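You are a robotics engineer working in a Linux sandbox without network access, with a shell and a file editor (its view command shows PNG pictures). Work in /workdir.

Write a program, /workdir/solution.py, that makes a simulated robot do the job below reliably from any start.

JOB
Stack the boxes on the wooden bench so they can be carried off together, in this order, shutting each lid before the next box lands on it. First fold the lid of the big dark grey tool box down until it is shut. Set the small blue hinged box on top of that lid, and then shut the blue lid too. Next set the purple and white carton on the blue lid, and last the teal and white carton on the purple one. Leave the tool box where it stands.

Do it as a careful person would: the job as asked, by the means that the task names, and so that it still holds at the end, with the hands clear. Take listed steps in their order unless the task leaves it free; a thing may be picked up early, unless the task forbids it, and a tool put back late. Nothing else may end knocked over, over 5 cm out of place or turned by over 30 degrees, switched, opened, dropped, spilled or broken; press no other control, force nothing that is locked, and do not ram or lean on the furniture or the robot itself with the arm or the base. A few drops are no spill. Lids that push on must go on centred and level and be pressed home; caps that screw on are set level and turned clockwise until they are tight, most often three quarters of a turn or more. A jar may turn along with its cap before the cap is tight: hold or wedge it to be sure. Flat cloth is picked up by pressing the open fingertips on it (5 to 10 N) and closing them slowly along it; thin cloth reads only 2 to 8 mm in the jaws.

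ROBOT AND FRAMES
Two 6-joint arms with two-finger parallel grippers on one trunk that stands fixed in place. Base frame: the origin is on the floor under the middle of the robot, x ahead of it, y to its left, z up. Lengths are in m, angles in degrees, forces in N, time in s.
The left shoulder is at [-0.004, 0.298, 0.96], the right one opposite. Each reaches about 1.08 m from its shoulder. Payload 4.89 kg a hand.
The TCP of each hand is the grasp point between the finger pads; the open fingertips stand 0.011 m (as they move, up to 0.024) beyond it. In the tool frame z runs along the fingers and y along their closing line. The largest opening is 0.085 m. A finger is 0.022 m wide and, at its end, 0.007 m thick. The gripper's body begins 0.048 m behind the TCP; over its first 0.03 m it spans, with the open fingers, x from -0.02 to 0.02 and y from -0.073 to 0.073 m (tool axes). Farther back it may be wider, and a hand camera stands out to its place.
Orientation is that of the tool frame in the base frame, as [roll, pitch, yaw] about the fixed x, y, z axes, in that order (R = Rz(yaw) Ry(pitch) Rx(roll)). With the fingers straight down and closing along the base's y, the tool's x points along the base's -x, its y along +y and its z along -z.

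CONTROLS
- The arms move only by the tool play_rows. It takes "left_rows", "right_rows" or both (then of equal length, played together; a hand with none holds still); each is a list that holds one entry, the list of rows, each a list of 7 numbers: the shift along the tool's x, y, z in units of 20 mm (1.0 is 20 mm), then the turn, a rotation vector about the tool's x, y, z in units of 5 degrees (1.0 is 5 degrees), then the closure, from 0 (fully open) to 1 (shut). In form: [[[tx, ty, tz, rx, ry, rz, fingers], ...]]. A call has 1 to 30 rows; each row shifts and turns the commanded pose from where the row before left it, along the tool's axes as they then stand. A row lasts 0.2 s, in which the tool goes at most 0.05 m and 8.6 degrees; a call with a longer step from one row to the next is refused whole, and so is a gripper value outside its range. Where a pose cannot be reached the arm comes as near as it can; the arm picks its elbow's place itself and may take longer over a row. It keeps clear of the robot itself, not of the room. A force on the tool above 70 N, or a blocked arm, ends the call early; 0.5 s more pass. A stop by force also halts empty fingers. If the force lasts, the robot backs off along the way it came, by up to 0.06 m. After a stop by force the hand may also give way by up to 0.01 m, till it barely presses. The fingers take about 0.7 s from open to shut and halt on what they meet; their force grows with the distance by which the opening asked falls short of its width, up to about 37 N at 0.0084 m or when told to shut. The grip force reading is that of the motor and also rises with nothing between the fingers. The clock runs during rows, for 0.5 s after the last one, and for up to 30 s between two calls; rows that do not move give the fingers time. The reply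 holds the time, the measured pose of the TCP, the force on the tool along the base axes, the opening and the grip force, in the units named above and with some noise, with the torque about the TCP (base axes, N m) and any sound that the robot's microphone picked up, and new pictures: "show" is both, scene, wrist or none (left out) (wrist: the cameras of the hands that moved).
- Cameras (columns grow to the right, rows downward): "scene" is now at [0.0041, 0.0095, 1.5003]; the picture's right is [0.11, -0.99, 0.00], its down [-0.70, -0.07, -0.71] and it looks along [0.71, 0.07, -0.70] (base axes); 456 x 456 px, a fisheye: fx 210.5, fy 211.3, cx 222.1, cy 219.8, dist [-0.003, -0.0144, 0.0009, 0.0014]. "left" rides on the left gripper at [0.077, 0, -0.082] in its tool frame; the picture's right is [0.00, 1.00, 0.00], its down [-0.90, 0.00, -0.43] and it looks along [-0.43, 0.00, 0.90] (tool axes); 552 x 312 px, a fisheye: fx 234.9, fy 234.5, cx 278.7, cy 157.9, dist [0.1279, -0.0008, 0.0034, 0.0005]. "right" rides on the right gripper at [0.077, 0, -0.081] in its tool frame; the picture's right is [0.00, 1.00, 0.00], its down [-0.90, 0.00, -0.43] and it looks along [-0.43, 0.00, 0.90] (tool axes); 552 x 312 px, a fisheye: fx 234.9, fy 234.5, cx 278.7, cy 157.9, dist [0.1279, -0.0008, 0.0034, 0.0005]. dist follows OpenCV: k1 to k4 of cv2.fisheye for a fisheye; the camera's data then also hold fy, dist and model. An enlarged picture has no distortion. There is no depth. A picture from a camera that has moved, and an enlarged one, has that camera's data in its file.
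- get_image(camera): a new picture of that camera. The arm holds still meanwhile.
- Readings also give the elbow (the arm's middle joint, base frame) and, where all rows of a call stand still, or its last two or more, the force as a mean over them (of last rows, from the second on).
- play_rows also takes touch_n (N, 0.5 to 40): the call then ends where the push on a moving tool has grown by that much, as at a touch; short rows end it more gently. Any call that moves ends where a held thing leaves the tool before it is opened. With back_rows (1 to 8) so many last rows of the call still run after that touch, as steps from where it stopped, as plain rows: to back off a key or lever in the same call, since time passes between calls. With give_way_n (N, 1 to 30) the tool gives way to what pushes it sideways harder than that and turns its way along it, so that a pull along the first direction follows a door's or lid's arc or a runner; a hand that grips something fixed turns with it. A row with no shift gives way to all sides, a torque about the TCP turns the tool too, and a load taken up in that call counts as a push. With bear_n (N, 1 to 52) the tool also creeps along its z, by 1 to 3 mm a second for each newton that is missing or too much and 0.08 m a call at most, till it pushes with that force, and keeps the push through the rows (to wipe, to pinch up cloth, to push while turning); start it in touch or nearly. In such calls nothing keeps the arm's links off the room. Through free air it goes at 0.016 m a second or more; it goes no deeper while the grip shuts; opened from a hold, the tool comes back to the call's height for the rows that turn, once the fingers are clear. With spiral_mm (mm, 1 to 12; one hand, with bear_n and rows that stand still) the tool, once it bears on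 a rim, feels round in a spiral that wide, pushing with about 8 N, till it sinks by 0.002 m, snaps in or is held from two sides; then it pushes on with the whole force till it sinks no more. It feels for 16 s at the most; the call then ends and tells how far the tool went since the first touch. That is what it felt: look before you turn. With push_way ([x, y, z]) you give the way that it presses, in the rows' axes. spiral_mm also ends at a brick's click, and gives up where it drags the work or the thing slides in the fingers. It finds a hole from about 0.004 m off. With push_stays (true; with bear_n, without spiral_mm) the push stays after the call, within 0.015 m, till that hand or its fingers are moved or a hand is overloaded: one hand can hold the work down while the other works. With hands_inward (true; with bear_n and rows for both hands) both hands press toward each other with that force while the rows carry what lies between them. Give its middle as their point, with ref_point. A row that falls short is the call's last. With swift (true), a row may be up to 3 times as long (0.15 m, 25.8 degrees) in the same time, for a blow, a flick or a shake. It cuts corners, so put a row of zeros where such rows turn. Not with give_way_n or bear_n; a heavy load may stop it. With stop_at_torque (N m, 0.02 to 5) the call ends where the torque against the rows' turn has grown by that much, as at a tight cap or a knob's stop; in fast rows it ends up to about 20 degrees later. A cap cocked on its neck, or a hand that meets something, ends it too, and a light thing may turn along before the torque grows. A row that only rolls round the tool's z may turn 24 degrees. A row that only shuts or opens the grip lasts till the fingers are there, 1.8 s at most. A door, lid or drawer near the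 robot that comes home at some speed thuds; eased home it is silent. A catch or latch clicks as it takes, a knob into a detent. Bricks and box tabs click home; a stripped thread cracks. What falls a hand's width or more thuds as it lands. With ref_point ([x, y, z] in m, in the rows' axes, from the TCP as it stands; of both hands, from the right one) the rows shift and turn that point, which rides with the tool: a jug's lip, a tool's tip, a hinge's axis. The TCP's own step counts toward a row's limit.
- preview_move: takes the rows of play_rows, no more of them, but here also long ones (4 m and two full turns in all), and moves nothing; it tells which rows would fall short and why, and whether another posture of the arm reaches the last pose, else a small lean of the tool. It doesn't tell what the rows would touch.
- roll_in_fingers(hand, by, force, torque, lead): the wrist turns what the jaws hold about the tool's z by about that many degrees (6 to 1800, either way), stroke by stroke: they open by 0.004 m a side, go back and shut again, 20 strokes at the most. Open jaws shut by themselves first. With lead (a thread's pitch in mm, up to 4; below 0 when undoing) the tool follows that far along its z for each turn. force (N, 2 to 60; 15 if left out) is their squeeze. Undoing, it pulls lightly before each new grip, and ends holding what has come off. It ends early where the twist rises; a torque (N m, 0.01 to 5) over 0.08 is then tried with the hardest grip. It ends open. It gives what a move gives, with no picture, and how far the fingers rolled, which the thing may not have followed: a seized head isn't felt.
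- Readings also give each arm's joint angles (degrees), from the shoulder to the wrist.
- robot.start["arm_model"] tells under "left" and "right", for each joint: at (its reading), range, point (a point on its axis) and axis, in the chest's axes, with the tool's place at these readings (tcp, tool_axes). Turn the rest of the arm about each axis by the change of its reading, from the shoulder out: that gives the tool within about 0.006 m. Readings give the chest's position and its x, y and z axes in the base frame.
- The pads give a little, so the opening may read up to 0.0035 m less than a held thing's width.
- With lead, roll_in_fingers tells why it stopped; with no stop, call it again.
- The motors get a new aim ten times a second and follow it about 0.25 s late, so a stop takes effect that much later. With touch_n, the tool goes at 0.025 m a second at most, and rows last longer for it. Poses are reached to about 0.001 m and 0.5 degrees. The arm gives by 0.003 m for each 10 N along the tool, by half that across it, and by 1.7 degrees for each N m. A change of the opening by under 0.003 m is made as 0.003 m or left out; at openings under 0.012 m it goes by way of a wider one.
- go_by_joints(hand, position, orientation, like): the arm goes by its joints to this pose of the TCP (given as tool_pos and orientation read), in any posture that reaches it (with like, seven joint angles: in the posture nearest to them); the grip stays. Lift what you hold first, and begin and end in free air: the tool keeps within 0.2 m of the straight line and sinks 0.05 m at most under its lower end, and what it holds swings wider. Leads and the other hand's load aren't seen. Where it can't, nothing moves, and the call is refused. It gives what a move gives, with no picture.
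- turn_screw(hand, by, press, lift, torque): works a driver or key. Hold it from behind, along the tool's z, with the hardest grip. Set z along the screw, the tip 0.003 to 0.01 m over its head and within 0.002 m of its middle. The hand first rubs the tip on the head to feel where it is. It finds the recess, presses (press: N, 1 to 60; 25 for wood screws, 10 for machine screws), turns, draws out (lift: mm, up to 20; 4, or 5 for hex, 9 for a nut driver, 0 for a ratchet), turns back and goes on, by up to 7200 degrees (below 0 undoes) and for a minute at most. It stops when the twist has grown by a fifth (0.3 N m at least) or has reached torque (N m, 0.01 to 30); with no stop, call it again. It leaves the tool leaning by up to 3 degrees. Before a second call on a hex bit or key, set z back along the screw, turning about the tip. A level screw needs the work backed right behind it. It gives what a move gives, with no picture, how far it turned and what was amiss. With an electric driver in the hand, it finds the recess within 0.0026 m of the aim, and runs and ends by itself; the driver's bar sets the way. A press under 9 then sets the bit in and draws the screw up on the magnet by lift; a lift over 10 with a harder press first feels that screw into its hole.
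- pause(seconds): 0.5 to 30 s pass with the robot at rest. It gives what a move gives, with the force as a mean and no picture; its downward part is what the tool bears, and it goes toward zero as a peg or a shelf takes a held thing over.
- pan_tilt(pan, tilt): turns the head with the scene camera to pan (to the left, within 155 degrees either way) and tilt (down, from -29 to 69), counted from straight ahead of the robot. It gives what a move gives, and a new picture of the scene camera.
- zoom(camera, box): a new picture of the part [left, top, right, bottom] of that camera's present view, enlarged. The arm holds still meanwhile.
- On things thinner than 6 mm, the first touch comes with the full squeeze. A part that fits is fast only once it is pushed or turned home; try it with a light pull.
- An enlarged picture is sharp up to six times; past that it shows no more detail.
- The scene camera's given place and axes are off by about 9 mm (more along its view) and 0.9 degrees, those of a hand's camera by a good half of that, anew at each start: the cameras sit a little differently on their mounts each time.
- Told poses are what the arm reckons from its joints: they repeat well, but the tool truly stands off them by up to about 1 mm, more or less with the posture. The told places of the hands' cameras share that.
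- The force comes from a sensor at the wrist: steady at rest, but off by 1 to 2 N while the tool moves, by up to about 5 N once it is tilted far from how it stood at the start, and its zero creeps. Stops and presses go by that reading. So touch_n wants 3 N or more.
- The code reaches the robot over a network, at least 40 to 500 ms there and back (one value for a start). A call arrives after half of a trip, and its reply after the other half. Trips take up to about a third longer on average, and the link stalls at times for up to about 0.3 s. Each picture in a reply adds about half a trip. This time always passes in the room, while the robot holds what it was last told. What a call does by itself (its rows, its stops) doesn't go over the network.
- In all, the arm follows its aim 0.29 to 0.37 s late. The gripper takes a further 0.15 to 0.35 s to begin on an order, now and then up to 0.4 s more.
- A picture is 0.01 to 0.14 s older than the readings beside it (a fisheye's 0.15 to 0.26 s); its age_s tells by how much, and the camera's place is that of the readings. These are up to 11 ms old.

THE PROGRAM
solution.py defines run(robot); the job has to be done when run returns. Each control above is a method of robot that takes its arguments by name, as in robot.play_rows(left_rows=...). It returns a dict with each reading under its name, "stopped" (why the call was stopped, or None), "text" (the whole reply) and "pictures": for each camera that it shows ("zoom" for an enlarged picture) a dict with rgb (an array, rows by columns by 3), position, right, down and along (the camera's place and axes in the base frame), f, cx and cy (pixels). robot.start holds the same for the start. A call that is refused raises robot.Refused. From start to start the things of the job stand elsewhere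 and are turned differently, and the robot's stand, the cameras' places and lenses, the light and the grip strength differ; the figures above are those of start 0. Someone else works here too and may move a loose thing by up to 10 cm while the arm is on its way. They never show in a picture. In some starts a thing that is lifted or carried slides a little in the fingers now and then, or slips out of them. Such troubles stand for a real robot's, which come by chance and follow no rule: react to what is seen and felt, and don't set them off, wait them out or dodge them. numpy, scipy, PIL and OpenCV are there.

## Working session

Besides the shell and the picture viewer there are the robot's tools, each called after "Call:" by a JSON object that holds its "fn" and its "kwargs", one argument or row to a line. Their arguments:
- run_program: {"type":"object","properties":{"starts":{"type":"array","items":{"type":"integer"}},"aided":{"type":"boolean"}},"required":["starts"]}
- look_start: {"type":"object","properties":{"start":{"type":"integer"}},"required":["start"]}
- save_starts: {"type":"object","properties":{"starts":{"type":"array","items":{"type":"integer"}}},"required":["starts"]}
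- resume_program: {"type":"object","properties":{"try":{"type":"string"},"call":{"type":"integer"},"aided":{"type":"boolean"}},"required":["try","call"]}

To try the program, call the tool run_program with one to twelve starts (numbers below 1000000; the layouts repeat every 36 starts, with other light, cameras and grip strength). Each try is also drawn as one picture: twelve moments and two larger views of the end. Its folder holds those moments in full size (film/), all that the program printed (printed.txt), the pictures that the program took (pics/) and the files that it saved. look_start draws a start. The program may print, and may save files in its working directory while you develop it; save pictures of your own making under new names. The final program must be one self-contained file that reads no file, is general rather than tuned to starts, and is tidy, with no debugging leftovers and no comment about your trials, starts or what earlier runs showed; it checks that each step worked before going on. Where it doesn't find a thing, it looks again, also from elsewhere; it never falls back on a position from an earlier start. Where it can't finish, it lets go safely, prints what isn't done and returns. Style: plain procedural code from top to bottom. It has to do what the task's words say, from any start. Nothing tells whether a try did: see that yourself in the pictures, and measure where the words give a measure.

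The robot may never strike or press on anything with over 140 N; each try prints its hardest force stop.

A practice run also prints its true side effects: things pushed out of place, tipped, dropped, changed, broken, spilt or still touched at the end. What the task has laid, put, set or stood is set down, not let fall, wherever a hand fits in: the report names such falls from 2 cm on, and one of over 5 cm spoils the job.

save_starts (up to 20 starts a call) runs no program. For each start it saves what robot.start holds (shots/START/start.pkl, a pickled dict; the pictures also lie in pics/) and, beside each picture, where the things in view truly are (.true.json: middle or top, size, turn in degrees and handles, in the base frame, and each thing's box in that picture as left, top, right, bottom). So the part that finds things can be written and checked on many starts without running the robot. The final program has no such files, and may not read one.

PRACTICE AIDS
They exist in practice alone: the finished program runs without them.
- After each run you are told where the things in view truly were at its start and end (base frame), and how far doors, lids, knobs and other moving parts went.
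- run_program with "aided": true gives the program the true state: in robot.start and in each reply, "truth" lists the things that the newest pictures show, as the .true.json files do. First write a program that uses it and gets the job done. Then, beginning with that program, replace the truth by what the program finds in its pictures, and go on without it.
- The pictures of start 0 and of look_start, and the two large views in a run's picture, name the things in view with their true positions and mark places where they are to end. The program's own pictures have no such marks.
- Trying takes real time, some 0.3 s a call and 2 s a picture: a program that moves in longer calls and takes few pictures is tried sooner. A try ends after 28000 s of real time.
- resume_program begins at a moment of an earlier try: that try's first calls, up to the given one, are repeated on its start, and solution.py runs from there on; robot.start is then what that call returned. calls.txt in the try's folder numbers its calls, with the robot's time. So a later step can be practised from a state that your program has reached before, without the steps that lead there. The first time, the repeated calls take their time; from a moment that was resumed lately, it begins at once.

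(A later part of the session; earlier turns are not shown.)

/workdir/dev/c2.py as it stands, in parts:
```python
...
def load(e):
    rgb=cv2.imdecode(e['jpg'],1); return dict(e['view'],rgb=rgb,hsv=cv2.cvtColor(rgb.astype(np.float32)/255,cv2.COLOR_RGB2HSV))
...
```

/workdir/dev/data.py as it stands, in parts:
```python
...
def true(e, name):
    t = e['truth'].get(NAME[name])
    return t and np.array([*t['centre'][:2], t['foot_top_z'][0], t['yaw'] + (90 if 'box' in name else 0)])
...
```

```bash
cd /workdir && cat src/50_plan.py src/60_lids.py
```

```text
# ---------------------------------------------------------------- planning a carry

HELD_WIDTH = {BLUE_BOX: 0.003, PURPLE: 0.06, TEAL: 0.06}
LOOSE_WIDTH = {BLUE_BOX: 0.035, PURPLE: 0.08, TEAL: 0.08}
LIFT = {BLUE_BOX: 0.068, PURPLE: 0.033, TEAL: 0.033}
APPROACH = 0.055


def grips(name):
    """Tool poses in the thing's frame, the more upright first: across a carton, or on a side wall of the blue box."""
    _, y, z = SIZE[name]
    middles = [[0.028, y - 0.002, z - 0.021], [0.028, 0.002 - y, z - 0.021]] if name == BLUE_BOX else [[0, 0, z - 0.016]]
    return [backed(pose(middle, pointing(0, lean, roll)), tip_ahead(HELD_WIDTH[name]) - 0.013)
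            for lean in sorted(range(-50, 51, 5), key=abs) for middle in middles for roll in (0, 180)]


def grip_fits(hand, name, T, grip, blocks):
    """Whether the open hand can come to this grip on the thing at T, and leave it."""
    tool = T @ grip
    if joints_for(hand, tool, 22.0) is None or joints_for(hand, shifted(tool, UP * LIFT[name]), 19.0) is None:
        return False
    own = blocks_of(name, T, LID_OPEN)
    body = block(T, [-SIZE[name][0], -SIZE[name][1], 0], np.array(SIZE[name]) - [0, 0, 0.008 * (name == BLUE_BOX)])
    way = [backed(tool, d) for d in (APPROACH, APPROACH / 2, 0)]
    return (clearance(hand, way, LOOSE_WIDTH[name], blocks + own[1:]) > 0.005
            and clearance(hand, way[2:], HELD_WIDTH[name], [], [body]) > 0.001)


def load_gaps(name, grip, poses, blocks):
    """For each pose and block, the gap to the held thing, which may droop and slide in the fingers."""
    load, middle = skin(name, LID_OPEN), pose(grip[:3, 3])
    droop = 12 * np.sign(grip[1, 3]) if name == BLUE_BOX else 0
    load = swept(load, [np.eye(4), middle @ pose(UP * -0.013, turn('x', droop)) @ inverse(middle)])
    balls = swept(load, poses)
    return np.column_stack([gaps(balls, obstacle).reshape(len(poses), -1).min(axis=1) for obstacle in blocks])


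def carry_path(hand, name, start, goal, grip, blocks):
    """Level poses of the held thing, over the bench, from just above start to just above goal, or None."""
    a, b = (np.append(T[:3, 3] + UP * LIFT[name], yaw_of(T)) for T in (start, goal))
    ends = [standing(x, y, yaw, z) for x, y, z, yaw in (a, b)]
    at_start, at_goal = load_gaps(name, grip, ends, blocks) - 0.003
    arm_room = min(0.02, *(clearance(hand, [T @ grip], HELD_WIDTH[name], blocks) - 0.003 for T in ends))
    rolls = [joints_for(hand, T @ grip)[5] for T in ends]
    b[3] = a[3] + min((wrap(b[3] - a[3]) + k for k in (0, 360, -360)),
                      key=lambda turned: abs(rolls[1] - rolls[0] - SIDE[hand] * turned))
    shoulder = SHOULDER[:2] * [1, SIDE[hand]]
    chance = np.random.default_rng(0)
    for attempt in range(80):
        draw, corners = min(1.0, attempt / 40), [a]
        for share in (0.15, 0.85):
            via = a + (b - a) * np.clip(share + draw * chance.normal(0, 0.3, 4), 0, 1)
            via[:2] += unit(shoulder - via[:2]) * draw * chance.uniform(0, 0.12) + draw * chance.normal(0, 0.03, 2)
            via[0] = max(via[0], min(a[0], b[0], bench_edge(blocks) + 0.09))
            via[2] = max(a[2], b[2]) + 0.015 - draw * chance.uniform(0, 0.15) * (share < 0.5) * (b[2] > a[2] + 0.05)
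            corners.append(via)
        values = [a]
        for p, q in zip(corners, corners[1:] + [b]):
            n = int(max(np.linalg.norm(q[:3] - p[:3]) / 0.025, abs(q[3] - p[3]) / 6)) + 1
            values += [p + (q - p) * k / n for k in range(1, n + 1)]
        path = [standing(x, y, yaw, z) for x, y, z, yaw in values]
        tools = [T @ grip for T in path]

        # Only near its ends may the way run as close to an obstacle as those do.
        growth = 0.002 * (1 - draw) * np.arange(len(path))[:, None]
        room = np.minimum(0.025, np.minimum(at_start + growth, at_goal + growth[::-1]))
        if (joints_along(hand, tools) and np.all(load_gaps(name, grip, path, blocks) >= room)
                and clearance(hand, tools, HELD_WIDTH[name], blocks) >= arm_room):
            return path
    return None


def plan_carry(hand, name, start, goals, blocks, suits=lambda goal: True):
    """The first suitable goal that some grip serves, with that grip and the way there, or None."""
    usable = [grip for grip in grips(name) if grip_fits(hand, name, start, grip, blocks)]
    for goal in goals if usable else ():
        serving = [grip for grip in usable if grip_fits(hand, name, goal, grip, blocks)]
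        for grip in serving if serving and suits(goal) else ():
            path = carry_path(hand, name, start, goal, grip, blocks)
            if path:
                return goal, grip, path
    return None


def stack_goals(state, name):
    """Poses on the stack for the thing, the better first. The blue box goes flat beside the lid's handle."""
    below = ORDER[ORDER.index(name) - 1]
    top = state['at'][below] @ pose(UP * top_of(below))
    if name == BLUE_BOX:
        return [top @ standing(0, -HANDLE[1] - SIZE[name][0] - 0.004, 90, 0)]
    turns = (0, -15, 15, -30, 30) if name == TEAL else (75, 60, 90, 45, 0)
    inward = 0.012 if name == PURPLE else 0
    return [top @ standing(inward, 0, yaw + half, 0) for yaw in turns for half in (0, 180)]


def clutter_gap(state, name, poses):
    """How near the thing comes to the tools on the bench at these poses."""
    points = BENCH_GRID[state['clutter'] > 0]
    return gap(np.column_stack([points, np.zeros(len(points))]), [blocks_of(name, T)[0] for T in poses])


def bench_spots(state, hand, name, yaws):
    """Free poses on the bench on this hand's side of the tool box, the nearer first."""
    blocks, load = obstacles(state, [name]), skin(name, LID_OPEN)
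    places = [apply(state['at'][TOOL_BOX], [x, SIDE[hand] * y, 0])
              for x in np.arange(-0.04, 0.18, 0.035) for y in np.arange(0.28, 0.54, 0.035)]
    for x, y, _ in sorted(places, key=lambda p: np.linalg.norm(p - state['at'][name][:3, 3])):
        for T in (standing(x, y, yaw) for yaw in yaws):
            placed = swept(load, [T])
            if (placed[:, 0].min() > bench_edge(blocks) and gap(placed, blocks[1:]) > 0.04
                    and clutter_gap(state, name, [T]) > 0.03):
                yield T


def lid_spots(state, name, yaws):
    """Poses for a carton before the handle of the tool box, where one hand can leave it for the other."""
    box, others = state['at'][TOOL_BOX], obstacles(state, [name, TOOL_BOX])
    places = [apply(box, [-0.064, y, top_of(TOOL_BOX)]) for y in np.arange(0, 0.13, 0.03)]
    for x, y, z in sorted(places, key=lambda p: abs(p[1] - 0.02)):
        for T in (standing(x, y, yaw, z) for yaw in yaws):
            load = swept(skin(name), [T])
            if gap(load, blocks_of(TOOL_BOX, box)[2:]) > 0.006 and gap(load, others) > 0.03:
                yield T


def around(T, distance):
    """The pose, and poses as far off it as a thing may come to stand."""
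    return [T] + [standing(T[0, 3] + distance, T[1, 3], yaw_of(T) + 1000 * k * distance, T[2, 3]) for k in (1, -1)]


def plan_move(state, name):
    """The hand, goal, grip and path of the next carry: to the stack, or else to a place that leads there."""
    T, blocks, goals = state['at'][name], obstacles(state, [name]), stack_goals(state, name)
    hands = sorted(SIDE, key=lambda hand: -SIDE[hand] * (T[1, 3] - 0.08))
    able = [hand for hand in hands if any(grip_fits(hand, name, goal, grip, blocks) for goal in goals for grip in grips(name))]
    for hand in able:
        plan = plan_carry(hand, name, T, goals, blocks)
        if plan:
            return (hand, *plan)
    yaws = sorted(range(0, 360, 20), key=lambda yaw: abs(wrap(yaw - yaw_of(T))))
    stops = [(hand, bench_spots(state, hand, name, yaws)) for hand in able if hand == hands[0]]
    if name != BLUE_BOX:
        stops += [(hand, lid_spots(state, name, yaws)) for hand in reversed(able)]
    for second, spots in stops:
        plan = plan_carry(hands[0], name, T, spots, blocks,
                          lambda spot: all(plan_carry(second, name, near, goals, blocks) for near in around(spot, 0.004)))
        if plan:
            return (hands[0], *plan)
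    return None


def fingertip_poses(hand, point, blocks, touched, room=0.01, least_bend=24.0):
    """Tool poses that put the shut fingertips on a level surface at the point, the more upright first."""
    ahead = np.degrees(np.arctan2(point[1] - SIDE[hand] * SHOULDER[1], point[0]))
    for lean, heading, roll in itertools.product(range(0, 71, 5), sorted(range(-70, 71, 10), key=abs), (0, 180, 90, -90)):
        T = backed(pose(point + UP * 0.008 * np.sin(np.radians(lean)), pointing(ahead + heading, lean, roll)), tip_ahead(0))
        if (lean or not heading) and joints_for(hand, T, least_bend) is not None \
                and clearance(hand, [shifted(T, UP * 0.03), T], 0, blocks, touched) > room:
            yield T


def drag_ways(state, hand, name):
    """Ways over the bench to where the carton can be gripped, the shorter and roomier first."""
    T, load, blocks = state['at'][name], skin(name), obstacles(state, [name])
    goals = (goal for goal in bench_spots(state, hand, name, [yaw_of(T)]) if difference(T, goal)[0] > 0.03 and all(
        any(grip_fits(hand, name, near, grip, blocks) for grip in grips(name)[:30]) for near in around(goal, 0.012)))
    ways = []
    for goal in itertools.islice(goals, 12):
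        for share in ([0.5, 0.5, 0], [0.2, 0.6, 0], [0.1, 0.4, 0], [0, 0.6, 0], [0, 1, 0], [0.6, 0, 0], [1, 0, 0]):
            way = [T] + through([T, shifted(T, (goal - T)[:3, 3] * share), goal], 0.008)
            room = np.array([[gap(swept(load, [step]), blocks[1:]), clutter_gap(state, name, [step])] for step in way])
            if room[:, 0].min() > min(0.007, room[0, 0] - 0.002):
                ways.append((len(way) + 400 * np.maximum(0.02 - room, 0).sum(), way))
    return [way for _, way in sorted(ways, key=lambda scored: scored[0])]


def plan_drag(state, hand, name):
    """Tool poses that draw a carton by its top toward where it can be gripped, and its pose there, or None."""
    T, blocks, ways = state['at'][name], obstacles(state, [name]), drag_ways(state, hand, name)
    middle, corners = ring(0.02, 0, top_of(name))[::2], ring(0.037, 0.021, top_of(name))
    for points, room, least_bend in (([middle.mean(axis=0), *middle], 0.01, 24.0), (corners, 0.002, 17.0)):
        touches = [touch for point in apply(T, points) for touch in itertools.islice(
            fingertip_poses(hand, point, blocks, blocks_of(name, T), room, least_bend), 30)]
        for way, touch in itertools.product(ways + [way[:7] for way in ways], touches):
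            tools = [step @ inverse(T) @ touch for step in way]
            if clearance(hand, tools[::2], 0, blocks) > 0.8 * room:
                return tools, way[-1]
    return None


# ---------------------------------------------------------------- the lids

def press_lid(state, hand, name, x, y):
    """Press the lid home at x, y of the box's frame. Returns whether it then lies at its shut height."""
    T = state['at'][name]
    own = blocks_of(name, T)
    shut = next(fingertip_poses(hand, apply(T, [x, y, top_of(name)]), obstacles(state, [name]) + own[2:], own[:2]), None)
    if shut is None:
        raise Unfinished('the lid of the %s is out of reach' % name)
    travel(state, hand, shifted(shut, UP * 0.03), 0)
    for push in (5, 12, 24, 40):
        slide(state, hand, shifted(shut, UP * -0.02), step=0.003, touch_n=push)
        slide(state, hand, shifted(shut, UP * 0.014))
        if 'click' in state['heard']:
            break
    touched = slide(state, hand, shifted(shut, UP * -0.008), step=0.002, touch_n=3)
    height = measured(state, hand)[2, 3] - shut[2, 3]
    slide(state, hand, shifted(shut, UP * 0.03))
    return bool(touched) and abs(height) < (0.006 if 'click' in state['heard'] else 0.0025)


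def rim_pose(T, angle, lean, width=None, out=0.0):
    """The left hand on the front wall of the tool box's lid, with the wall's edge on its lower finger."""
    edge = apply(T @ lid_frame(TOOL_BOX, angle), [-0.204 - out, 0.062, 0])
    R = T[:3, :3] @ pointing(0, lean, -90)
    if width is None:
        askew = np.radians(180 - lean - angle)
        width = 0.004 / np.cos(askew) + 0.011 * max(0.0, np.tan(askew))
    return pose(edge + np.sign(R[2, 1]) * R[:, 1] * width / 2 + R[:, 2] * (0.014 - tip_ahead(width)), R)


def fold_tool_lid(state):
    """Pinch the lid's front wall and draw it past its balance, then let it down on the lower finger."""
    hand, T = 'left', state['at'][TOOL_BOX]
    stations = np.array([(LID_OPEN, 78), (96, 82), (87, 87), (78, 88), (70, 85), (63, 80), (58, 73)])
    start = rim_pose(T, *stations[0])
    travel(state, hand, backed(start, 0.08), 0.04)
    stopped = slide(state, hand, start, step=0.005, touch_n=5)
    rest(state, hand)
    free = force(state, hand)
    if not stopped:
        rest(state, hand, 0, 5)
    if stopped or not 0.0015 < opening(state, hand) < 0.012:
        rest(state, hand, 0.04)
        slide(state, hand, backed(start, 0.08))
        return False

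    # A light push toward the hinge keeps the box from being lifted or dragged.
    out = 0.0
    for before, after in zip([stations[0], *stations], stations):
        rest(state, hand, rows=2)
        outward = -(T @ lid_frame(TOOL_BOX, before[0]))[:3, 0]
        out += np.clip(((force(state, hand) - free) @ outward - 4) * 0.00025, -0.003, 0.003)
        play(state, hand, [rim_pose(T, *(before + (after - before) * k / 4), out=out) for k in range(1, 5)])
    play(state, hand, [state['aim'][hand]] * 10, np.linspace(0.03, OPEN, 10))
    rest(state, hand, rows=1)
    way = [rim_pose(T, angle, lean, OPEN, out) for angle, lean, out in
           ((41, 64, 0), (30, 55, 0.004), (20, 52, 0.006), (12, 50, 0.006), (6, 50, 0.006))]
    slide(state, hand, *way, step=0.008)
    slide(state, hand, backed(way[-1], 0.03), step=0.002)
    slide(state, hand, backed(shifted(way[-1], T[:3, 0] * -0.03), 0.06))
    return True


def find_handle(state, hand):
    """Measure the shut tool box by the dark handle on its lid. Returns whether that is seen."""
    T, top = state['at'][TOOL_BOX], top_of(TOOL_BOX)
    bar = np.vstack([ring(0.0095, 0.084, top, 0.004), ring(0.0095, 0.076, top + HANDLE[2], 0.004)])
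    use(state, hand)
    for tool in itertools.islice(viewpoints(state, hand, apply(T, ring(0.03, 0.09, top + 0.025)), 0.24,
                                            obstacles(state, [TOOL_BOX])), 3):
        travel(state, hand, tool)
        view = look(state, hand, apply(T, ring(0.06, 0.125, top)))
        value = view['hsv'][..., 2].copy()
        pixel = np.linalg.norm(view['eye'][:3, 3] - apply(T, [0, 0, top])) / view['f']
        hidden = covered(state, view, {BLUE_BOX} & set(state['at']))
        mask = (value < 0.72 * morph(value, cv2.MORPH_CLOSE, 0.045 / pixel)) & ~hidden
        mask = morph(mask & (paint(view, [apply(T, ring(0.06, 0.125, top))]) > 0), cv2.MORPH_OPEN, 0.003 / pixel) > 0
        starts = [[T[0, 3] + dx, T[1, 3], yaw_of(T)] for dx in np.arange(-0.04, 0.041, 0.01)]
        values, quality, seen = fit(view, mask, hidden, [bar], lambda v: standing(*v), starts, [0.005, 0.008, 3])
        if quality > 0.6 and seen > 0.75:
            state['at'][TOOL_BOX] = standing(*values)
            return True
    return False


def shut_tool_box(state):
    hand = 'left'
    use(state, hand)
    state['heard'] = ''
    for attempt in range(3):
        if state['lid'][TOOL_BOX] and fold_tool_lid(state):
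            state['furniture'].append(blocks_of(TOOL_BOX, state['at'][TOOL_BOX], LID_OPEN)[1])
            state['lid'][TOOL_BOX] = 0.0
            folded = find_handle(state, hand)
            state['furniture'].pop()
            state['lid'][TOOL_BOX] = 0.0 if folded else LID_OPEN
        if state['lid'][TOOL_BOX]:
            if not inspect(state, hand, TOOL_BOX):
                break
        elif press_lid(state, hand, TOOL_BOX, -0.08, 0.03) and find_handle(state, hand):
            return
    raise Unfinished('the lid of the tool box does not shut')


def fold_blue_lid(state):
    """Take the side of the lid loosely between the fingers and roll it down about its hinge."""
    hand, T, width = 'right', state['at'][BLUE_BOX], LID_DEPTH[BLUE_BOX] + 0.018
    near = -np.sign(T[0, 1])
    blocks = obstacles(state, [BLUE_BOX]) + blocks_of(BLUE_BOX, T)[:1]
    for camera in (1, -1):
        axes = np.column_stack([[camera, 0, 0], [0, 0, camera * near], [0, -near, 0]])
        hold = backed(pose([-0.108, near * (SIZE[BLUE_BOX][1] - 0.018), LID_DEPTH[BLUE_BOX] / 2], axes), tip_ahead(width))
        arc = [T @ lid_frame(BLUE_BOX, angle) @ hold for angle in np.linspace(LID_OPEN, 14, 23)]
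        if clearance(hand, [backed(arc[0], 0.06), *arc, backed(arc[-1], 0.06)], width, blocks) > 0:
            travel(state, hand, backed(arc[0], 0.06), width)
            if not slide(state, hand, arc[0], step=0.005, touch_n=4):
                play(state, hand, arc)
            slide(state, hand, backed(state['aim'][hand], 0.025), step=0.002)
            slide(state, hand, backed(state['aim'][hand], 0.045))
            return
    raise Unfinished('the lid of the blue box is out of reach')


def shut_blue_box(state):
    hand = 'right'
    use(state, hand)
    state['heard'] = ''
    for attempt in range(3):
        if state['lid'][BLUE_BOX]:
            fold_blue_lid(state)
            state['furniture'].append(blocks_of(BLUE_BOX, state['at'][BLUE_BOX], LID_OPEN)[1])
            state['lid'][BLUE_BOX] = 0.0
            folded = inspect(state, hand, BLUE_BOX)
            state['furniture'].pop()
            state['lid'][BLUE_BOX] = 0.0 if folded else LID_OPEN
        if state['lid'][BLUE_BOX]:
            if not inspect(state, hand, BLUE_BOX):
                break
            continue
        # Press where the tool box's lid still bears the blue box.
        middle = apply(inverse(state['at'][TOOL_BOX]), state['at'][BLUE_BOX][:3, 3])
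        if press_lid(state, hand, BLUE_BOX, abs(middle[1]) - 0.182, 0) and inspect(state, hand, BLUE_BOX):
            return
    raise Unfinished('the lid of the blue box does not shut')
```

```bash
cd /workdir && cat src/70_stack.py; cat dev/hooks.py
```

```text
# ---------------------------------------------------------------- stacking

def in_place(state, name):
    """Whether the thing was last seen standing well on the one before it."""
    below = ORDER[ORDER.index(name) - 1]
    T = inverse(state['at'][below] @ pose(UP * top_of(below))) @ state['at'][name]
    x, y, z = T[:3, 3]
    if name == BLUE_BOX:
        return abs(z) < 0.01 and abs(x) < 0.02 and -0.169 < y < -0.149 and abs(wrap(yaw_of(T) - 90)) < 8
    return abs(z) < 0.01 and (np.hypot(x, y) < 0.012 if name == TEAL else -0.008 < x < 0.035 and abs(y) < 0.04)


def holding(state, hand, name):
    width = opening(state, hand)
    if name == BLUE_BOX:
        return 0.0008 < width < 0.012
    return abs(width - HELD_WIDTH[name]) < 0.003 and state['reply'][hand + '_grasp_force'] > 3


def let_go(state, hand, name):
    rest(state, hand, LOOSE_WIDTH[name], 4)
    slide(state, hand, backed(state['aim'][hand], APPROACH), step=0.01)


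def take(state, hand, name, grip):
    """Look once more and close the hand on the thing. Where that fails, the hand is left open and clear."""
    T = state['at'][name]
    use(state, hand)
    travel(state, hand, backed(T @ grip, APPROACH), LOOSE_WIDTH[name])
    view = look(state, hand, apply(T, np.vstack(solids(name, LID_OPEN)) * [1.4, 1.4, 1]))
    values, quality, _ = fit_thing(state, view, name, coloured(view, name), lambda v: standing(*v, T[2, 3]),
                                   [[*T[:2, 3], yaw_of(T)]], [0.006, 0.006, 4])
    now = standing(*values, T[2, 3])
    distance, angle = difference(T, now)
    if quality < 0.7 or distance > 0.012 or angle > 8:
        return False
    if name != BLUE_BOX and joints_for(hand, now @ grip) is not None:
        T = state['at'][name] = now
    slide(state, hand, backed(T @ grip, APPROACH - 0.01))
    slide(state, hand, T @ grip, step=0.005, touch_n=5)
    if difference(state['aim'][hand], T @ grip)[0] < 0.01:
        rest(state, hand, 0 if name == BLUE_BOX else HELD_WIDTH[name] - 0.004, 5)
        if holding(state, hand, name):
            return True
    let_go(state, hand, name)
    return False


def grip_seen(state, hand, name, grip):
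    """The grip as the hand's camera shows it, in case the thing has slid in the fingers."""
    view = look(state, hand, apply(state['aim'][hand] @ inverse(grip), np.vstack(solids(name, LID_OPEN)) * 1.2))
    tool = measured(state, hand)

    def in_hand(x, z, swing, sag=0.0):
        return pose([x, 0, z], turn('y', swing) @ turn('x', sag)) @ inverse(grip)

    count = 4 if name == BLUE_BOX else 3
    values, quality, _ = fit_thing(state, view, name, coloured(view, name), lambda v: tool @ in_hand(*v),
                                   [[0, 0, swing, 0][:count] for swing in (0, -12, 12)], [0.005, 0.005, 5, 4][:count])
    return inverse(in_hand(*values[:3])) if quality > 0.75 else grip


def set_down(state, hand, name, goal, grip):
    """Lower the held thing at the goal until it bears on what is under it."""
    seen = grip_seen(state, hand, name, grip)
    tool = goal @ seen
    if any(joints_for(hand, T, 8.0) is None for T in (shifted(tool, UP * 0.02), backed(tool, APPROACH))):
        tool = pose(tool[:3, 3], (goal @ grip)[:3, :3])
    if not slide(state, hand, shifted(tool, UP * (LIFT[name] - 0.02)), step=0.005):
        slide(state, hand, shifted(tool, UP * -0.05), step=0.002, touch_n=4)


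def carry(state, hand, name, goal, grip, path):
    """Take the gripped thing to the goal and note where it is left. Returns whether it stayed in the hand."""
    if slide(state, hand, *[T @ grip for T in path], step=0.026) and holding(state, hand, name):
        reached = np.argmin([difference(T @ grip, state['aim'][hand])[0] for T in path])
        slide(state, hand, *[T @ grip for T in path[reached::-1]])
        goal = state['at'][name]
    if holding(state, hand, name):
        set_down(state, hand, name, goal, grip)
    kept, left = holding(state, hand, name), state['aim'][hand] @ inverse(grip)
    state['at'][name] = standing(*left[:2, 3], yaw_of(left), max(levels(state, name, left[:3, 3])))
    let_go(state, hand, name)
    return kept


def drag(state, hand, name):
    """Draw a carton that cannot be gripped into the open, with the fingertips on its top."""
    plan = plan_drag(state, hand, name)
    if plan is None:
        raise Unfinished('the %s can neither be gripped nor drawn out' % name)
    tools, goal = plan
    use(state, hand)
    travel(state, hand, shifted(tools[0], UP * 0.03), 0)
    rest(state, hand)
    push = max(1.0, float(force(state, hand)[2]) + 5)
    if slide(state, hand, shifted(tools[0], UP * -0.008), step=0.003, touch_n=3):
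        offset = state['aim'][hand][:3, 3] - tools[0][:3, 3]
        play(state, hand, [shifted(tool, offset) for tool in tools], bear_n=push, push_way=(-tools[0][2, :3]).tolist())
        state['at'][name] = goal
    state['aim'][hand] = measured(state, hand)
    slide(state, hand, shifted(state['aim'][hand], UP * 0.03))


def check_below(state, name):
    """Measure again what the thing is to stand on, and put that right if need be."""
    if name == BLUE_BOX:
        find_handle(state, 'left')
    elif name == PURPLE:
        find(state, 'right', BLUE_BOX)
    else:
        stack(state, PURPLE)


def stack(state, name):
    """Put the thing on the one before it, by way of a better place if need be. What has slipped is set down anew."""
    hand, slipped, aimed_at_stack = nearer_hand(state, name), False, False
    level = stack_goals(state, name)[0][2, 3]
    for attempt in range(20):
        find(state, hand, name)
        if aimed_at_stack and state['at'][name][2, 3] < level - 0.01:
            check_below(state, name)
        if in_place(state, name) and not slipped:
            return
        move, aimed_at_stack = plan_move(state, name), False
        if move:
            hand, goal, grip, path = move
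            if take(state, hand, name, grip):
                slipped = not carry(state, hand, name, goal, grip, path)
                aimed_at_stack = goal[2, 3] > level - 0.01
        elif in_place(state, name):
            return
        elif name == BLUE_BOX:
            break
        else:
            hand = nearer_hand(state, name)
            drag(state, hand, name)
    raise Unfinished('the %s could not be put in its place' % name)


# ---------------------------------------------------------------- the job

STEPS = [('look the bench over', survey),
         ('shut the tool box', shut_tool_box),
         ('set the blue box on the tool box', stack, BLUE_BOX),
         ('shut the blue box', shut_blue_box),
         ('set the purple carton on the blue box', stack, PURPLE),
         ('set the teal carton on the purple one', stack, TEAL)]


def first_state(robot):
    pictures = robot.start['pictures']
    state = {'robot': robot, 'reply': robot.start, 'heard': '', 'at': {}, 'furniture': furniture(0.92),
             'lid': {TOOL_BOX: LID_OPEN, BLUE_BOX: LID_OPEN}, 'clutter': np.zeros(len(BENCH_GRID), np.uint8),
             'lens': dict(pictures), 'correction': {camera: np.eye(4) for camera in pictures}}
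    state['aim'] = {hand: measured(state, hand) for hand in SIDE}
    state['width'] = {hand: OPEN for hand in SIDE}
    state['seat'] = {hand: inverse(state['aim'][hand]) @ camera_pose(pictures[hand]) for hand in SIDE}
    return state


def withdraw(state):
    """Set down whatever is still held, and take the hands clear."""
    for hand in SIDE:
        try:
            for name in (BLUE_BOX, PURPLE):
                if holding(state, hand, name):
                    slide(state, hand, shifted(state['aim'][hand], UP * -0.35), step=0.005, touch_n=4)
                    let_go(state, hand, name)
            park(state, hand)
        except (Unfinished, state['robot'].Refused) as why:
            print('The %s hand stays where it is: %s.' % (hand, why))


def run(robot):
    state = first_state(robot)
    steps, failures = list(STEPS), 0
    while steps and failures < 2:
        words, step, *things = steps[0]
        try:
            step(state, *things)
            steps, failures = steps[1:], 0
        except (Unfinished, robot.Refused) as why:
            print('Could not %s: %s.' % (words, why))
            failures += 1
            withdraw(state)
    withdraw(state)
    print('Not done: %s.' % '; '.join(step[0] for step in steps) if steps else 'The boxes are shut and stacked.')


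# ================= development hooks (not part of the final program)
import pickle, time as _time, traceback
LOG = []
TRUTH = {}
NAME = {PURPLE: 'staple carton', TEAL: 'anchor carton', BLUE_BOX: 'lunch box', TOOL_BOX: 'tool box'}
_S = {}
WATCH = set()
def _note(reply):
    for t in reply.get('truth') or []:
        TRUTH[t['name']] = t
class _Robot:
    def __init__(self, robot): self.r = robot; self.start = robot.start; self.Refused = robot.Refused; self.n = 0; _note(robot.start)
    def __getattr__(self, k):
        f = getattr(self.r, k)
        def g(**kw):
            reply = f(**kw); _note(reply); self.n += 1
            if k == 'play_rows' and reply['stopped'] and 'changed by as much' not in reply['stopped']: _p('   STOP', reply['stopped'][:150])
            heard = [l for l in reply['text'].split('\n') if l.startswith('heard')]
            if heard: _p('   ', heard)
            if k == 'play_rows' and WATCH & {f.name for f in traceback.extract_stack()}:
                h = 'left' if 'left_rows' in kw else 'right'
                tr = lambda n: TRUTH.get(n, {})
                _p('   w', len(kw[h + '_rows'][0]), 'tcp', reply[h + '_tool_pos'], 'F', reply[h + '_ft_force'], 'T', reply[h + '_ft_torque'], 'w', reply[h + '_grip_width'], 'box', tr('tool box').get('centre'), tr('tool box').get('yaw'), 'lid', tr('second tool box lid').get('now'), *(['blue', tr('lunch box').get('centre'), tr('lunch box').get('yaw'), tr('lunch box').get('tilt'), tr('lunch box lid').get('now')] if h == 'right' else []))
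            return reply
        return g
_out = open('trace.txt', 'w')
def _p(*a):
    s = _S.get('state')
    print('%3d %5.0f' % (s['robot'].n, s['reply']['time']) if s else '', *a, file=_out, flush=True)
def _true(name):
    t = TRUTH.get(NAME[name])
    if t is None: return None
    return np.array([*t['centre'][:2], t['foot_top_z'][0], t['yaw'] + (90 if name in HINGE else 0), t['tilt']])
def _err(name, T):
    t = _true(name)
    if T is None: return 'none'
    s = '(%.3f %.3f %.3f %.0f)' % (*T[:3, 3], yaw_of(T))
    tilt = np.degrees(np.arccos(min(1, T[2, 2])))
    mid = apply(T, UP * SIZE[name][2] / 2)
    if t is not None: s += ' err %.1f %.1f %.1f yaw %.1f tilt %.0f/%d' % (*((mid[:2] - t[:2]) * 1000), (mid[2] - TRUTH[NAME[name]]['centre'][2]) * 1000, wrap(yaw_of(T) - t[3]), tilt, t[4])
    return s
def _wrap(fname, after):
    f = globals()[fname]
    def g(*a, **kw):
        t0 = _time.process_time(); r = f(*a, **kw); after(r, _time.process_time() - t0, *a, **kw); return r
    globals()[fname] = g
def _keep(r, dt, state, camera, points):
    LOG.append({'n': state['robot'].n, 'camera': camera, 'view': {k: v for k, v in r.items() if k not in ('hsv', 'rgb')}, 'jpg': cv2.imencode('.png', r['rgb'])[1], 'truth': {k: dict(v) for k, v in TRUTH.items()},
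                'at': dict(state['at']), 'lid': dict(state['lid']), 'tool': None if camera == 'scene' else measured(state, camera), 'by': traceback.extract_stack()[-3].name})
_wrap('look', _keep)
def _fit(r, dt, view, mask, hidden, parts, place, *a, **k):
    by = [f.name for f in traceback.extract_stack()]
    LOG[-1].setdefault('fits', []).append((place(r[0]), parts, r[1], r[2]))
    if 'search' not in by: _p('   fit', [b for b in by if b not in ('g', 'fit_thing', '_fit')][-1], np.round(r[0], 4), 'q %.2f s %.2f' % r[1:])
_wrap('fit', _fit)
_wrap('search', lambda r, dt, s, v, n: r[0] is not None and _p('   search', n, _err(n, r[0]), 'q %.2f s %.2f %.1fs' % (r[1], r[2], dt)))
_wrap('calibrate', lambda r, dt, s, h: _p('calibrate', h, np.round(s['correction'][h][:3, 3] * 1000, 1)))
_wrap('inspect', lambda r, dt, s, h, n: _p('inspect', h, n, r))
_wrap('find_handle', lambda r, dt, s, h: _p('handle', r, _err(TOOL_BOX, s['at'][TOOL_BOX])))
_wrap('press_lid', lambda r, dt, s, h, n, x, y: _p('press', n, r, [t['now'] for k, t in TRUTH.items() if 'lid' in k]))
_wrap('fold_tool_lid', lambda r, dt, s: _p('fold tool', r, _err(TOOL_BOX, s['at'][TOOL_BOX]), [t['now'] for k, t in TRUTH.items() if 'lid' in k]))
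_wrap('fold_blue_lid', lambda r, dt, s: _p('fold blue', _err(BLUE_BOX, s['at'][BLUE_BOX]), [t['now'] for k, t in TRUTH.items() if 'lid' in k]))
_wrap('plan_move', lambda r, dt, s, n: _p('plan', n, r and ('%s goal (%.3f %.3f %.3f %.0f) grip (%.2f %.2f) lean %.0f' % (r[0], *r[1][:3, 3], yaw_of(r[1]), *r[2][:2, 3], np.degrees(np.arccos(-r[2][2, 2])))), '%.1fs' % dt))
_wrap('take', lambda r, dt, s, h, n, g: _p('take', n, r, 'w', opening(s, h), s['reply'][h + '_grasp_force'], 'Fz', s['reply'][h + '_ft_force'][2], _err(n, measured(s, h) @ inverse(g))))
_wrap('grip_seen', lambda r, dt, s, h, n, g: _p('in hand', 'w', opening(s, h), s['reply'][h + '_grasp_force'], 'Fz', s['reply'][h + '_ft_force'][2], 'nominal', _err(n, measured(s, h) @ inverse(g)).split(')')[1], '| seen', 'none' if r is g else _err(n, measured(s, h) @ inverse(r)).split(')')[1]))
_wrap('carry', lambda r, dt, s, h, n, *a: _p('carried', n, r, _err(n, s['at'][n])))
_wrap('drag', lambda r, dt, s, h, n: _p('dragged', n, _err(n, s['at'][n]), '%.1fs' % dt))
_wrap('survey', lambda r, dt, s: _p('survey', [(n, _err(n, T)) for n, T in s['at'].items()], 'scene', np.round(s['correction']['scene'][:3, 3] * 1000)))
_wrap('plan_drag', lambda r, dt, s, h, n: r and _p('dragplan', np.round(s['at'][n][:2, 3], 3), '->', np.round(r[1][:2, 3], 3), 'lean %.0f' % np.degrees(np.arccos(-r[0][0][2, 2])), '%.1fs' % dt))
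def _first(r, dt, robot): _S['state'] = r
_wrap('first_state', _first)
_run = run
def run(robot):
    try:
        _run(_Robot(robot))
    finally:
        s = _S['state']
        _p('end', [(n, _true(n)) for n in ORDER])
        pickle.dump(LOG, open('log.pkl', 'wb')); pickle.dump({k: v for k, v in s.items() if k not in ('robot', 'reply')}, open('state.pkl', 'wb'))
```

```bash
cd /workdir && ls start0/pics runs | head -80 && cat start0/pics/000_scene.json | head -c 1500; ls shots | head -50; python3 - <<'E'
import json,glob
f=sorted(glob.glob('/workdir/shots/0/pics/*scene*.true.json'))
print(f)
if f:
    d=json.load(open(f[0]))
    for t in (d if isinstance(d,list) else d.get('things',d)): print(t)
E
```

```text
runs:
003_start0
004_start0
005_start0
006_start0
007_start0
008_start0
008_start31
009_start31
010_start31
011_start0
011_start1
011_start2
012_start13
012_start16
012_start20
012_start22
012_start27
012_start28
012_start29
012_start3
012_start31
012_start35
012_start6
012_start9
013_start2
014_start2
015_start0
015_start1
015_start3
015_start4
015_start5
015_start6
015_start7
015_start8
016_start0
017_start0
017_start3
017_start36
017_start39
017_start72
018_start0
018_start36
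018_start39
018_start72
019_start1
019_start13
019_start16
019_start20
019_start27
019_start3
019_start6
020_start16
021_start16
022_start16
023_start16
024_start16
025_start16
026_start1
026_start16
026_start20
026_start27
026_start6
027_start27
028_start27
029_start27
030_start27
031_start16
032_start16
033_start10
033_start11
033_start12
033_start14
033_start15
033_start17
033_start18
033_start19
033_start21
033_start9
034_start22
{"position": [0.0041, 0.0095, 1.5003], "right": [0.1053, -0.9944, 0.0], "down": [-0.7008, -0.0742, -0.7095], "along": [0.7055, 0.0747, -0.7048], "f": 210.5, "cx": 222.1, "cy": 219.8, "fy": 211.3, "dist": [-0.003, -0.0144, 0.0009, 0.0014], "model": "fisheye", "age_s": 0.175}0
1
10
11
12
13
14
15
16
17
18
19
2
20
21
22
23
24
25
26
27
28
29
3
30
31
32
33
34
35
4
5
6
7
8
9
['/workdir/shots/0/pics/000_scene.true.json']
{'name': 'second tool box lid', 'centre': [0.99, 0.1, 1.117], 'handles': [[0.982, 0.1, 1.229]], 'moves': 'turns', 'axis': [0.0, 1.0, 0.0], 'pivot': [0.921, 0.1, 1.024], 'now': 105.0, 'shut_open': [0.0, 105.0], 'box': [178, 116, 267, 161]}
{'name': 'lunch box', 'centre': [0.695, -0.445, 0.921], 'size': [0.21, 0.138, 0.043], 'yaw': 81.0, 'tilt': 0, 'foot_top_z': [0.9, 0.943], 'box': [312, 196, 351, 229]}
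{'name': 'lunch box lid', 'centre': [0.584, -0.428, 1.01], 'handles': [[0.583, -0.428, 1.081]], 'moves': 'turns', 'axis': [-0.15, -0.99, 0.0], 'pivot': [0.625, -0.434, 0.944], 'now': 105.0, 'shut_open': [0.0, 105.0], 'box': [317, 195, 371, 227]}
{'name': 'staple carton', 'centre': [0.975, 0.422, 0.922], 'size': [0.09, 0.06, 0.045], 'yaw': 49.0, 'tilt': 0, 'foot_top_z': [0.9, 0.945], 'box': [156, 161, 174, 178]}
{'name': 'anchor carton', 'centre': [0.713, 0.374, 0.922], 'size': [0.09, 0.06, 0.045], 'yaw': 113.0, 'tilt': 0, 'foot_top_z': [0.9, 0.945], 'box': [147, 190, 169, 208]}
```

View /workdir/start0/pics/000_scene.png

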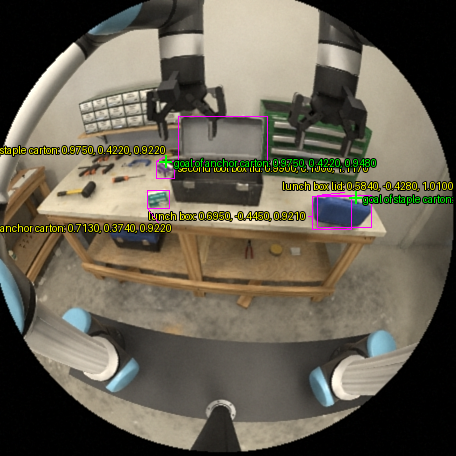

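```bash
cd /workdir && ls dev; for r in 003_start0 004_start0 005_start0 006_start0 007_start0 008_start0; do echo "== $r"; ls runs/$r | tr '\n' ' '; echo; tail -n 12 runs/$r/printed.txt | cut -c1-260; done
```

```text
base.py
c1.py
c2.py
c3.py
c4.py
c5.py
c6.py
d1.py
d2.py
d3.py
data.py
dbg.py
e1.py
e2.py
e3.py
e4.py
e5.py
e6.py
e7.py
e8.py
e9.py
fing.py
fing2.py
fl.py
hooks.py
kin.py
layouts.json
lv.py
mont.py
off.py
out.png
p1.py
p2.py
p3.py
p4.py
q1.py
sm.py
tr.sh
util.py
v1.py
v2.py
viz.py
x_16.py
x_base.py
x_lid.py
x_res.py
== 003_start0
calls.txt film film.png pics printed.txt solution.py 
3.13 times; it has an f, cx and cy of its own {'position': array([0.0126, 0.    , 1.5166]), 'right': array([-5.e-04, -1.e+00,  0.e+00]), 'down': array([-5.729e-01,  3.000e-04, -8.196e-01]), 'along': array([ 8.196e-01, -4.000e-04, -5.729e-01]), 'f': 658.5, 'cx'
4.45 times; it has an f, cx and cy of its own {'position': array([0.0126, 0.    , 1.5166]), 'right': array([-5.e-04, -1.e+00,  0.e+00]), 'down': array([-5.729e-01,  3.000e-04, -8.196e-01]), 'along': array([ 8.196e-01, -4.000e-04, -5.729e-01]), 'f': 936.5, 'cx'
8.08 times; it has an f, cx and cy of its own {'position': array([0.0126, 0.    , 1.5166]), 'right': array([-5.e-04, -1.e+00,  0.e+00]), 'down': array([-5.729e-01,  3.000e-04, -8.196e-01]), 'along': array([ 8.196e-01, -4.000e-04, -5.729e-01]), 'f': 1701.1, 'cx
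8.08 times; it has an f, cx and cy of its own {'position': array([0.0126, 0.    , 1.5166]), 'right': array([-5.e-04, -1.e+00,  0.e+00]), 'down': array([-5.729e-01,  3.000e-04, -8.196e-01]), 'along': array([ 8.196e-01, -4.000e-04, -5.729e-01]), 'f': 1701.1, 'cx
0.50 times; it has an f, cx and cy of its own {'position': array([0.0126, 0.    , 1.5166]), 'right': array([-5.e-04, -1.e+00,  0.e+00]), 'down': array([-5.729e-01,  3.000e-04, -8.196e-01]), 'along': array([ 8.196e-01, -4.000e-04, -5.729e-01]), 'f': 106.3, 'cx'
left t 19.5 [0.7801, 0.4226, 1.1978] aim [0.78 0.42 1.2 ] [179.5, 19.4, -179.9] F [-0.1, -0.3, 0.2] T [0.05, -0.02, -0.01] w 0.085 0.0 [-12.1, 19.3, 0.0, 66.0, 104.4, 86.6, -11.4] None
   TEXT ["left joints allow a turn about the tool's z of: [160.0, -180.0]"]
2.45 times; it has an f, cx and cy of its own {'position': array([0.6806, 0.4219, 1.2493]), 'right': array([-0.0037,  0.9999,  0.0095]), 'down': array([ 0.7089, -0.0041,  0.7053]), 'along': array([ 0.7053,  0.0094, -0.7088]), 'f': 576.1, 'cx': 284.0, 'cy': 386
right t 23.4 [0.8005, -0.4203, 1.2206] aim [ 0.8  -0.42  1.22] [-179.9, -0.1, 179.9] F [0.1, -0.8, -0.1] T [0.11, 0.02, 0.01] w 0.085 0.1 [-10.4, 42.0, 0.0, 19.6, 61.5, 90.1, -10.4] None
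   TEXT ["right joints allow a turn about the tool's z of: [180.0, -160.0]"]
1.86 times; it has an f, cx and cy of its own {'position': array([ 0.7228, -0.4208,  1.3026]), 'right': array([2.6e-03, 1.0e+00, 1.0e-04]), 'down': array([ 0.9034, -0.0023,  0.4288]), 'along': array([ 0.4288, -0.001 , -0.9034]), 'f': 437.6, 'cx': 285.2, 'cy': 
{'stopped': None, 'text': 'right hand would fall short: row 1 (row 1: joint 3 at its end (1 is at the shoulder); short by 0.282 m and 0.0 degrees; no clear posture reaches the last pose from here)', 'right hand would fall short': 'row 1 (row 1: joint 3 at its 
== 004_start0
calls.txt film film.png pics printed.txt solution.py 
right t 4.1 [0.5998, -0.3501, 1.3507] aim [ 0.6  -0.35  1.35] [179.8, 19.9, -179.8] F [0.0, 0.7, -2.1] T [-0.13, -0.06, -0.01] w 0.085 0.1 [-8.3, -1.2, 0.0, 67.2, 85.6, 86.9, -8.0] None
   TEXT ["right joints allow a turn about the tool's z of: [180.0, -160.0]"]
right t 9.2 [0.8209, -0.2713, 1.1994] aim [ 0.82 -0.27  1.2 ] [178.7, -83.9, 69.9] F [6.4, 7.1, 2.1] T [-0.4, 0.28, 0.64] w 0.085 0.2 [-17.8, 30.7, 0.0, 82.2, 144.2, 7.1, 121.4] None
   TEXT ["right joints allow a turn about the tool's z of: [60.0, -300.0]"]
left t 14.0 [0.6005, 0.3003, 1.3806] aim [0.6  0.3  1.38] [179.8, 30.0, 179.7] F [0.7, -0.3, 0.3] T [0.09, 0.04, 0.0] w 0.0 27.1 [-1.9, -4.2, 0.0, 70.6, 96.4, 89.1, -1.9] None
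   TEXT ["left joints allow a turn about the tool's z of: [170.0, -170.0]"]
left t 17.2 [0.9998, 0.2005, 1.2798] aim [1.   0.2  1.28] [180.0, 54.9, -179.9] F [0.2, 0.4, 0.3] T [0.05, -0.02, -0.08] w 0.0 27.4 [6.5, 50.2, 0.0, 24.2, 129.1, 95.4, 3.8] None
   TEXT ["left joints allow a turn about the tool's z of: [180.0, -170.0]"]
     {'second tool box lid': (105.0, [0.99, 0.1, 1.117], None, None), 'lunch box': (None, [0.695, -0.445, 0.921], 81.0, 0), 'lunch box lid': (105.0, [0.584, -0.428, 1.01], None, None), 'tool box': (None, [0.815, 0.1, 0.961], -90.0, 0)}
== 005_start0
calls.txt film film.png pics printed.txt solution.py 
     {'second tool box lid': (77.2,), 'lunch box': ([0.695, -0.445, 0.921], 81.0, 0), 'lunch box lid': (105.0,), 'tool box': ([0.819, 0.101, 0.962], -90.0, 0)}
left t 31.1 [0.8687, 0.1663, 1.2347] aim [0.8505 0.165  1.2176] [75.7, -0.2, 92.6] F [7.1, -8.8, -9.6] T [0.13, -0.31, 0.47] w 0.0039 34.2 [12.4, 44.5, 0.0, 73.7, 223.0, 104.5, -94.0] stopped in row 4 (left hand): the arm was blocked; the commanded pose is now
   TEXT ['the left forearm leant on something, up to 72 N', 'hardest press of base, trunk or arm so far: 68 N', 'stops so far: 2', 'stopped in row 4 (left hand): the arm was blocked; the commanded pose is now the measured one']
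  hold [0.8709, 0.1657, 1.2343] F [7.9, -8.4, -8.5] T [0.3, -0.64, 0.46] w 0.0047 35.3 None ['the left forearm leant on something, up to 41 N', 'hardest press of base, trunk or arm so far: 68 N', 'stops so far: 2']
     {'second tool box lid': (70.9,), 'lunch box': ([0.695, -0.445, 0.921], 81.0, 0), 'lunch box lid': (105.0,), 'tool box': ([0.863, 0.098, 0.971], -85.0, 5)}
  hold [0.8714, 0.1654, 1.2325] F [0.2, 3.0, -0.9] T [0.21, 0.13, -0.21] w 0.0406 1.3 None ['the left forearm leant on something, up to 29 N', 'hardest press of base, trunk or arm so far: 68 N', 'stops so far: 2']
     {'second tool box lid': (65.2,), 'lunch box': ([0.695, -0.445, 0.921], 81.0, 0), 'lunch box lid': (105.0,), 'tool box': ([0.858, 0.1, 0.962], -88.0, 0)}
  hold [0.8714, 0.1654, 1.2325] F [0.2, 3.1, -0.7] T [0.23, 0.15, -0.21] w 0.0406 0.8 None ['hardest press of base, trunk or arm so far: 68 N', 'stops so far: 2']
     {'second tool box lid': (65.2,), 'lunch box': ([0.695, -0.445, 0.921], 81.0, 0), 'lunch box lid': (105.0,), 'tool box': ([0.858, 0.1, 0.962], -88.0, 0)}
left t 42.0 [0.8015, 0.1668, 1.2029] aim [0.8036 0.165  1.2005] [71.0, -0.2, 89.8] F [1.5, 1.2, -3.7] T [0.3, 0.11, -0.23] w 0.041 2.3 [12.6, 41.9, 0.0, 87.1, 238.4, 101.7, -94.3] None
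   TEXT ['hardest press of base, trunk or arm so far: 68 N', 'stops so far: 2']
     {'second tool box lid': (49.9,), 'lunch box': ([0.695, -0.445, 0.921], 81.0, 0), 'lunch box lid': (105.0,), 'tool box': ([0.839, 0.104, 0.962], -85.0, 0)}
== 006_start0
calls.txt film film.png pics printed.txt solution.py 
     {'box lids': (105.0,), 'nch boxl': ([0.695, -0.445, 0.922], 81.0, 0), 'box lidl': (2.6,), 'ool boxt': ([0.536, 0.253, 1.029], -38.0, 15)}
r 90.2 err [-0.5  0.2 -0.3] F [1.1, 0.8, -3.1] T [-0.19, -0.01, -0.03] w 0.0 30.0 
     {'box lids': (105.0,), 'nch boxl': ([0.695, -0.445, 0.922], 81.0, 0), 'box lidl': (2.6,), 'ool boxt': ([0.536, 0.253, 1.029], -38.0, 15)}
r 93.1 err [-0.   0.5 -0. ] F [1.8, 0.3, -3.0] T [-0.15, 0.08, 0.01] w 0.0 29.9 
     {'box lids': (105.0,), 'nch boxl': ([0.695, -0.445, 0.922], 81.0, 0), 'box lidl': (2.6,), 'ool boxt': ([0.536, 0.253, 1.029], -38.0, 15)}
r 95.5 err [-0.5 -0.6  0.8] F [1.5, 0.2, -2.5] T [-0.11, 0.09, 0.02] w 0.0 29.8 
     {'box lids': (105.0,), 'nch boxl': ([0.695, -0.445, 0.922], 81.0, 0), 'box lidl': (2.6,), 'ool boxt': ([0.536, 0.253, 1.029], -38.0, 15)}
r 98.2 err [-1.8  0.3 24.9] F [1.4, 0.3, -1.5] T [-0.08, 0.06, 0.04] w 0.0 27.2 stopped in row 9 (right hand): the force on the tool changed by as much as was asked; the commanded pose now lies on the row's line, as far along as the tool got
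   TEXT ['heard: click', "stopped in row 9 (right hand): the force on the tool changed by as much as was asked; the commanded pose now lies on the row's line, as far along as the tool got"]
     {'box lids': (105.0,), 'nch boxl': ([0.695, -0.445, 0.922], 81.0, 0), 'box lidl': (-0.0,), 'ool boxt': ([0.533, 0.269, 1.018], -38.0, 17)}
r 100.5 err [ 0.2 -0.8  0. ] F [1.5, 0.8, -2.8] T [-0.17, 0.07, -0.03] w 0.085 0.0 
     {'box lids': (105.0,), 'nch boxl': ([0.695, -0.445, 0.922], 81.0, 0), 'box lidl': (-0.0,), 'ool boxt': ([0.533, 0.266, 1.019], -38.0, 17)}
== 007_start0
calls.txt film film.png pics printed.txt solution.py 
r 69.3 err [-15.1  -8.4  -0.1] F [1.7, -0.5, -2.8] T [0.03, 0.12, 0.08] w 0.085 0.0 
r 72.2 err [-0.  -0.6  0.4] F [1.8, 0.0, -1.9] T [-0.05, 0.15, 0.06] w 0.0 26.9 
  hold [0.7291, 0.0994, 1.1357] F [1.4, 0.2, -2.7] T [-0.07, 0.05, 0.05] w 0.0 27.0 None []
r 76.4 err [-0.3 -0.6 44.5] F [1.2, 0.8, -2.0] T [-0.18, 0.09, -0.03] w 0.0 27.2 stopped in row 9 (right hand): the force on the tool changed by as much as was asked; the commanded pose now lies on the row's line, as far along as the tool got
   TEXT ["stopped in row 9 (right hand): the force on the tool changed by as much as was asked; the commanded pose now lies on the row's line, as far along as the tool got"]
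     {'box lids': (2.2,), 'ool boxt': ([0.749, 0.105, 0.962], -87.0, 0)}
r 82.3 err [-2.3 -0.4 40. ] F [-3.6, 0.0, 1.2] T [-0.15, 0.2, 0.0] w 0.0 27.1 stopped in row 25 (right hand): the force on the tool changed by as much as was asked; the commanded pose now lies on the row's line, as far along as the tool got
   TEXT ['heard: click', "stopped in row 25 (right hand): the force on the tool changed by as much as was asked; the commanded pose now lies on the row's line, as far along as the tool got"]
     {'box lids': (-0.0,), 'ool boxt': ([0.75, 0.105, 0.962], -87.0, 0)}
  hold [0.7279, 0.0998, 1.1155] F [-0.8, 0.2, 0.5] T [-0.17, 0.14, -0.01] w 0.0 26.4 None []
r 85.2 err [ 1.3  0.  -2.1] F [1.7, -0.1, -3.2] T [-0.05, 0.07, 0.05] w 0.0 27.4 
     {'box lids': (-0.0,), 'ool boxt': ([0.75, 0.105, 0.962], -87.0, 0)}
== 008_start0
calls.txt film film.png pics printed.txt solution.py 
l 4.1 err [0.  0.5 0. ] F [0.5, -0.4, -0.2] T [0.1, -0.01, 0.02] w 0.0398 0.1 
l 8.5 err [0.7 1.  0.6] F [0.1, 0.9, 1.3] T [0.12, 0.11, -0.13] w 0.0398 0.0 
  hold F [-2.3, -0.2, 0.1] T [0.04, 0.51, -0.09] w 0.0051 35.5 None []
GW [0.9179, 0.1629, 1.2352] [100.2, 0.0, 89.9] [3.0, 2.3, -5.6] None
     {'box lids': (92.1,), 'ool boxt': ([0.813, 0.1, 0.962], -90.0, 0)}
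  hold F [0.2, 0.8, 0.8] T [0.12, 0.07, -0.12] w 0.0402 0.1 None []
     {'box lids': (105.0,), 'ool boxt': ([0.811, 0.1, 0.962], -90.0, 0)}
l 19.4 err [-0.3  1.3 -0.7] F [-0.2, 1.0, 0.4] T [0.1, 0.01, -0.14] w 0.0402 0.0 
     {'box lids': (105.0,), 'ool boxt': ([0.811, 0.1, 0.962], -90.0, 0)}
  hold F [-0.6, 1.0, 0.6] T [0.12, 0.02, -0.14] w 0.0402 0.0 None []
     {'box lids': (105.0,), 'ool boxt': ([0.811, 0.1, 0.962], -90.0, 0)}
```

```bash
cd /workdir && ls runs/036_start42 runs/036_start42/film | head -50
```

```text
runs/036_start42:
calls.txt
film
film.png
log.pkl
pics
printed.txt
solution.py
state.pkl
trace.txt

runs/036_start42/film:
00_0s.png
01_20s.png
02_47s.png
03_90s.png
04_119s.png
05_156s.png
06_197s.png
07_251s.png
08_311s.png
09_436s.png
10_539s.png
11_635s.png
```

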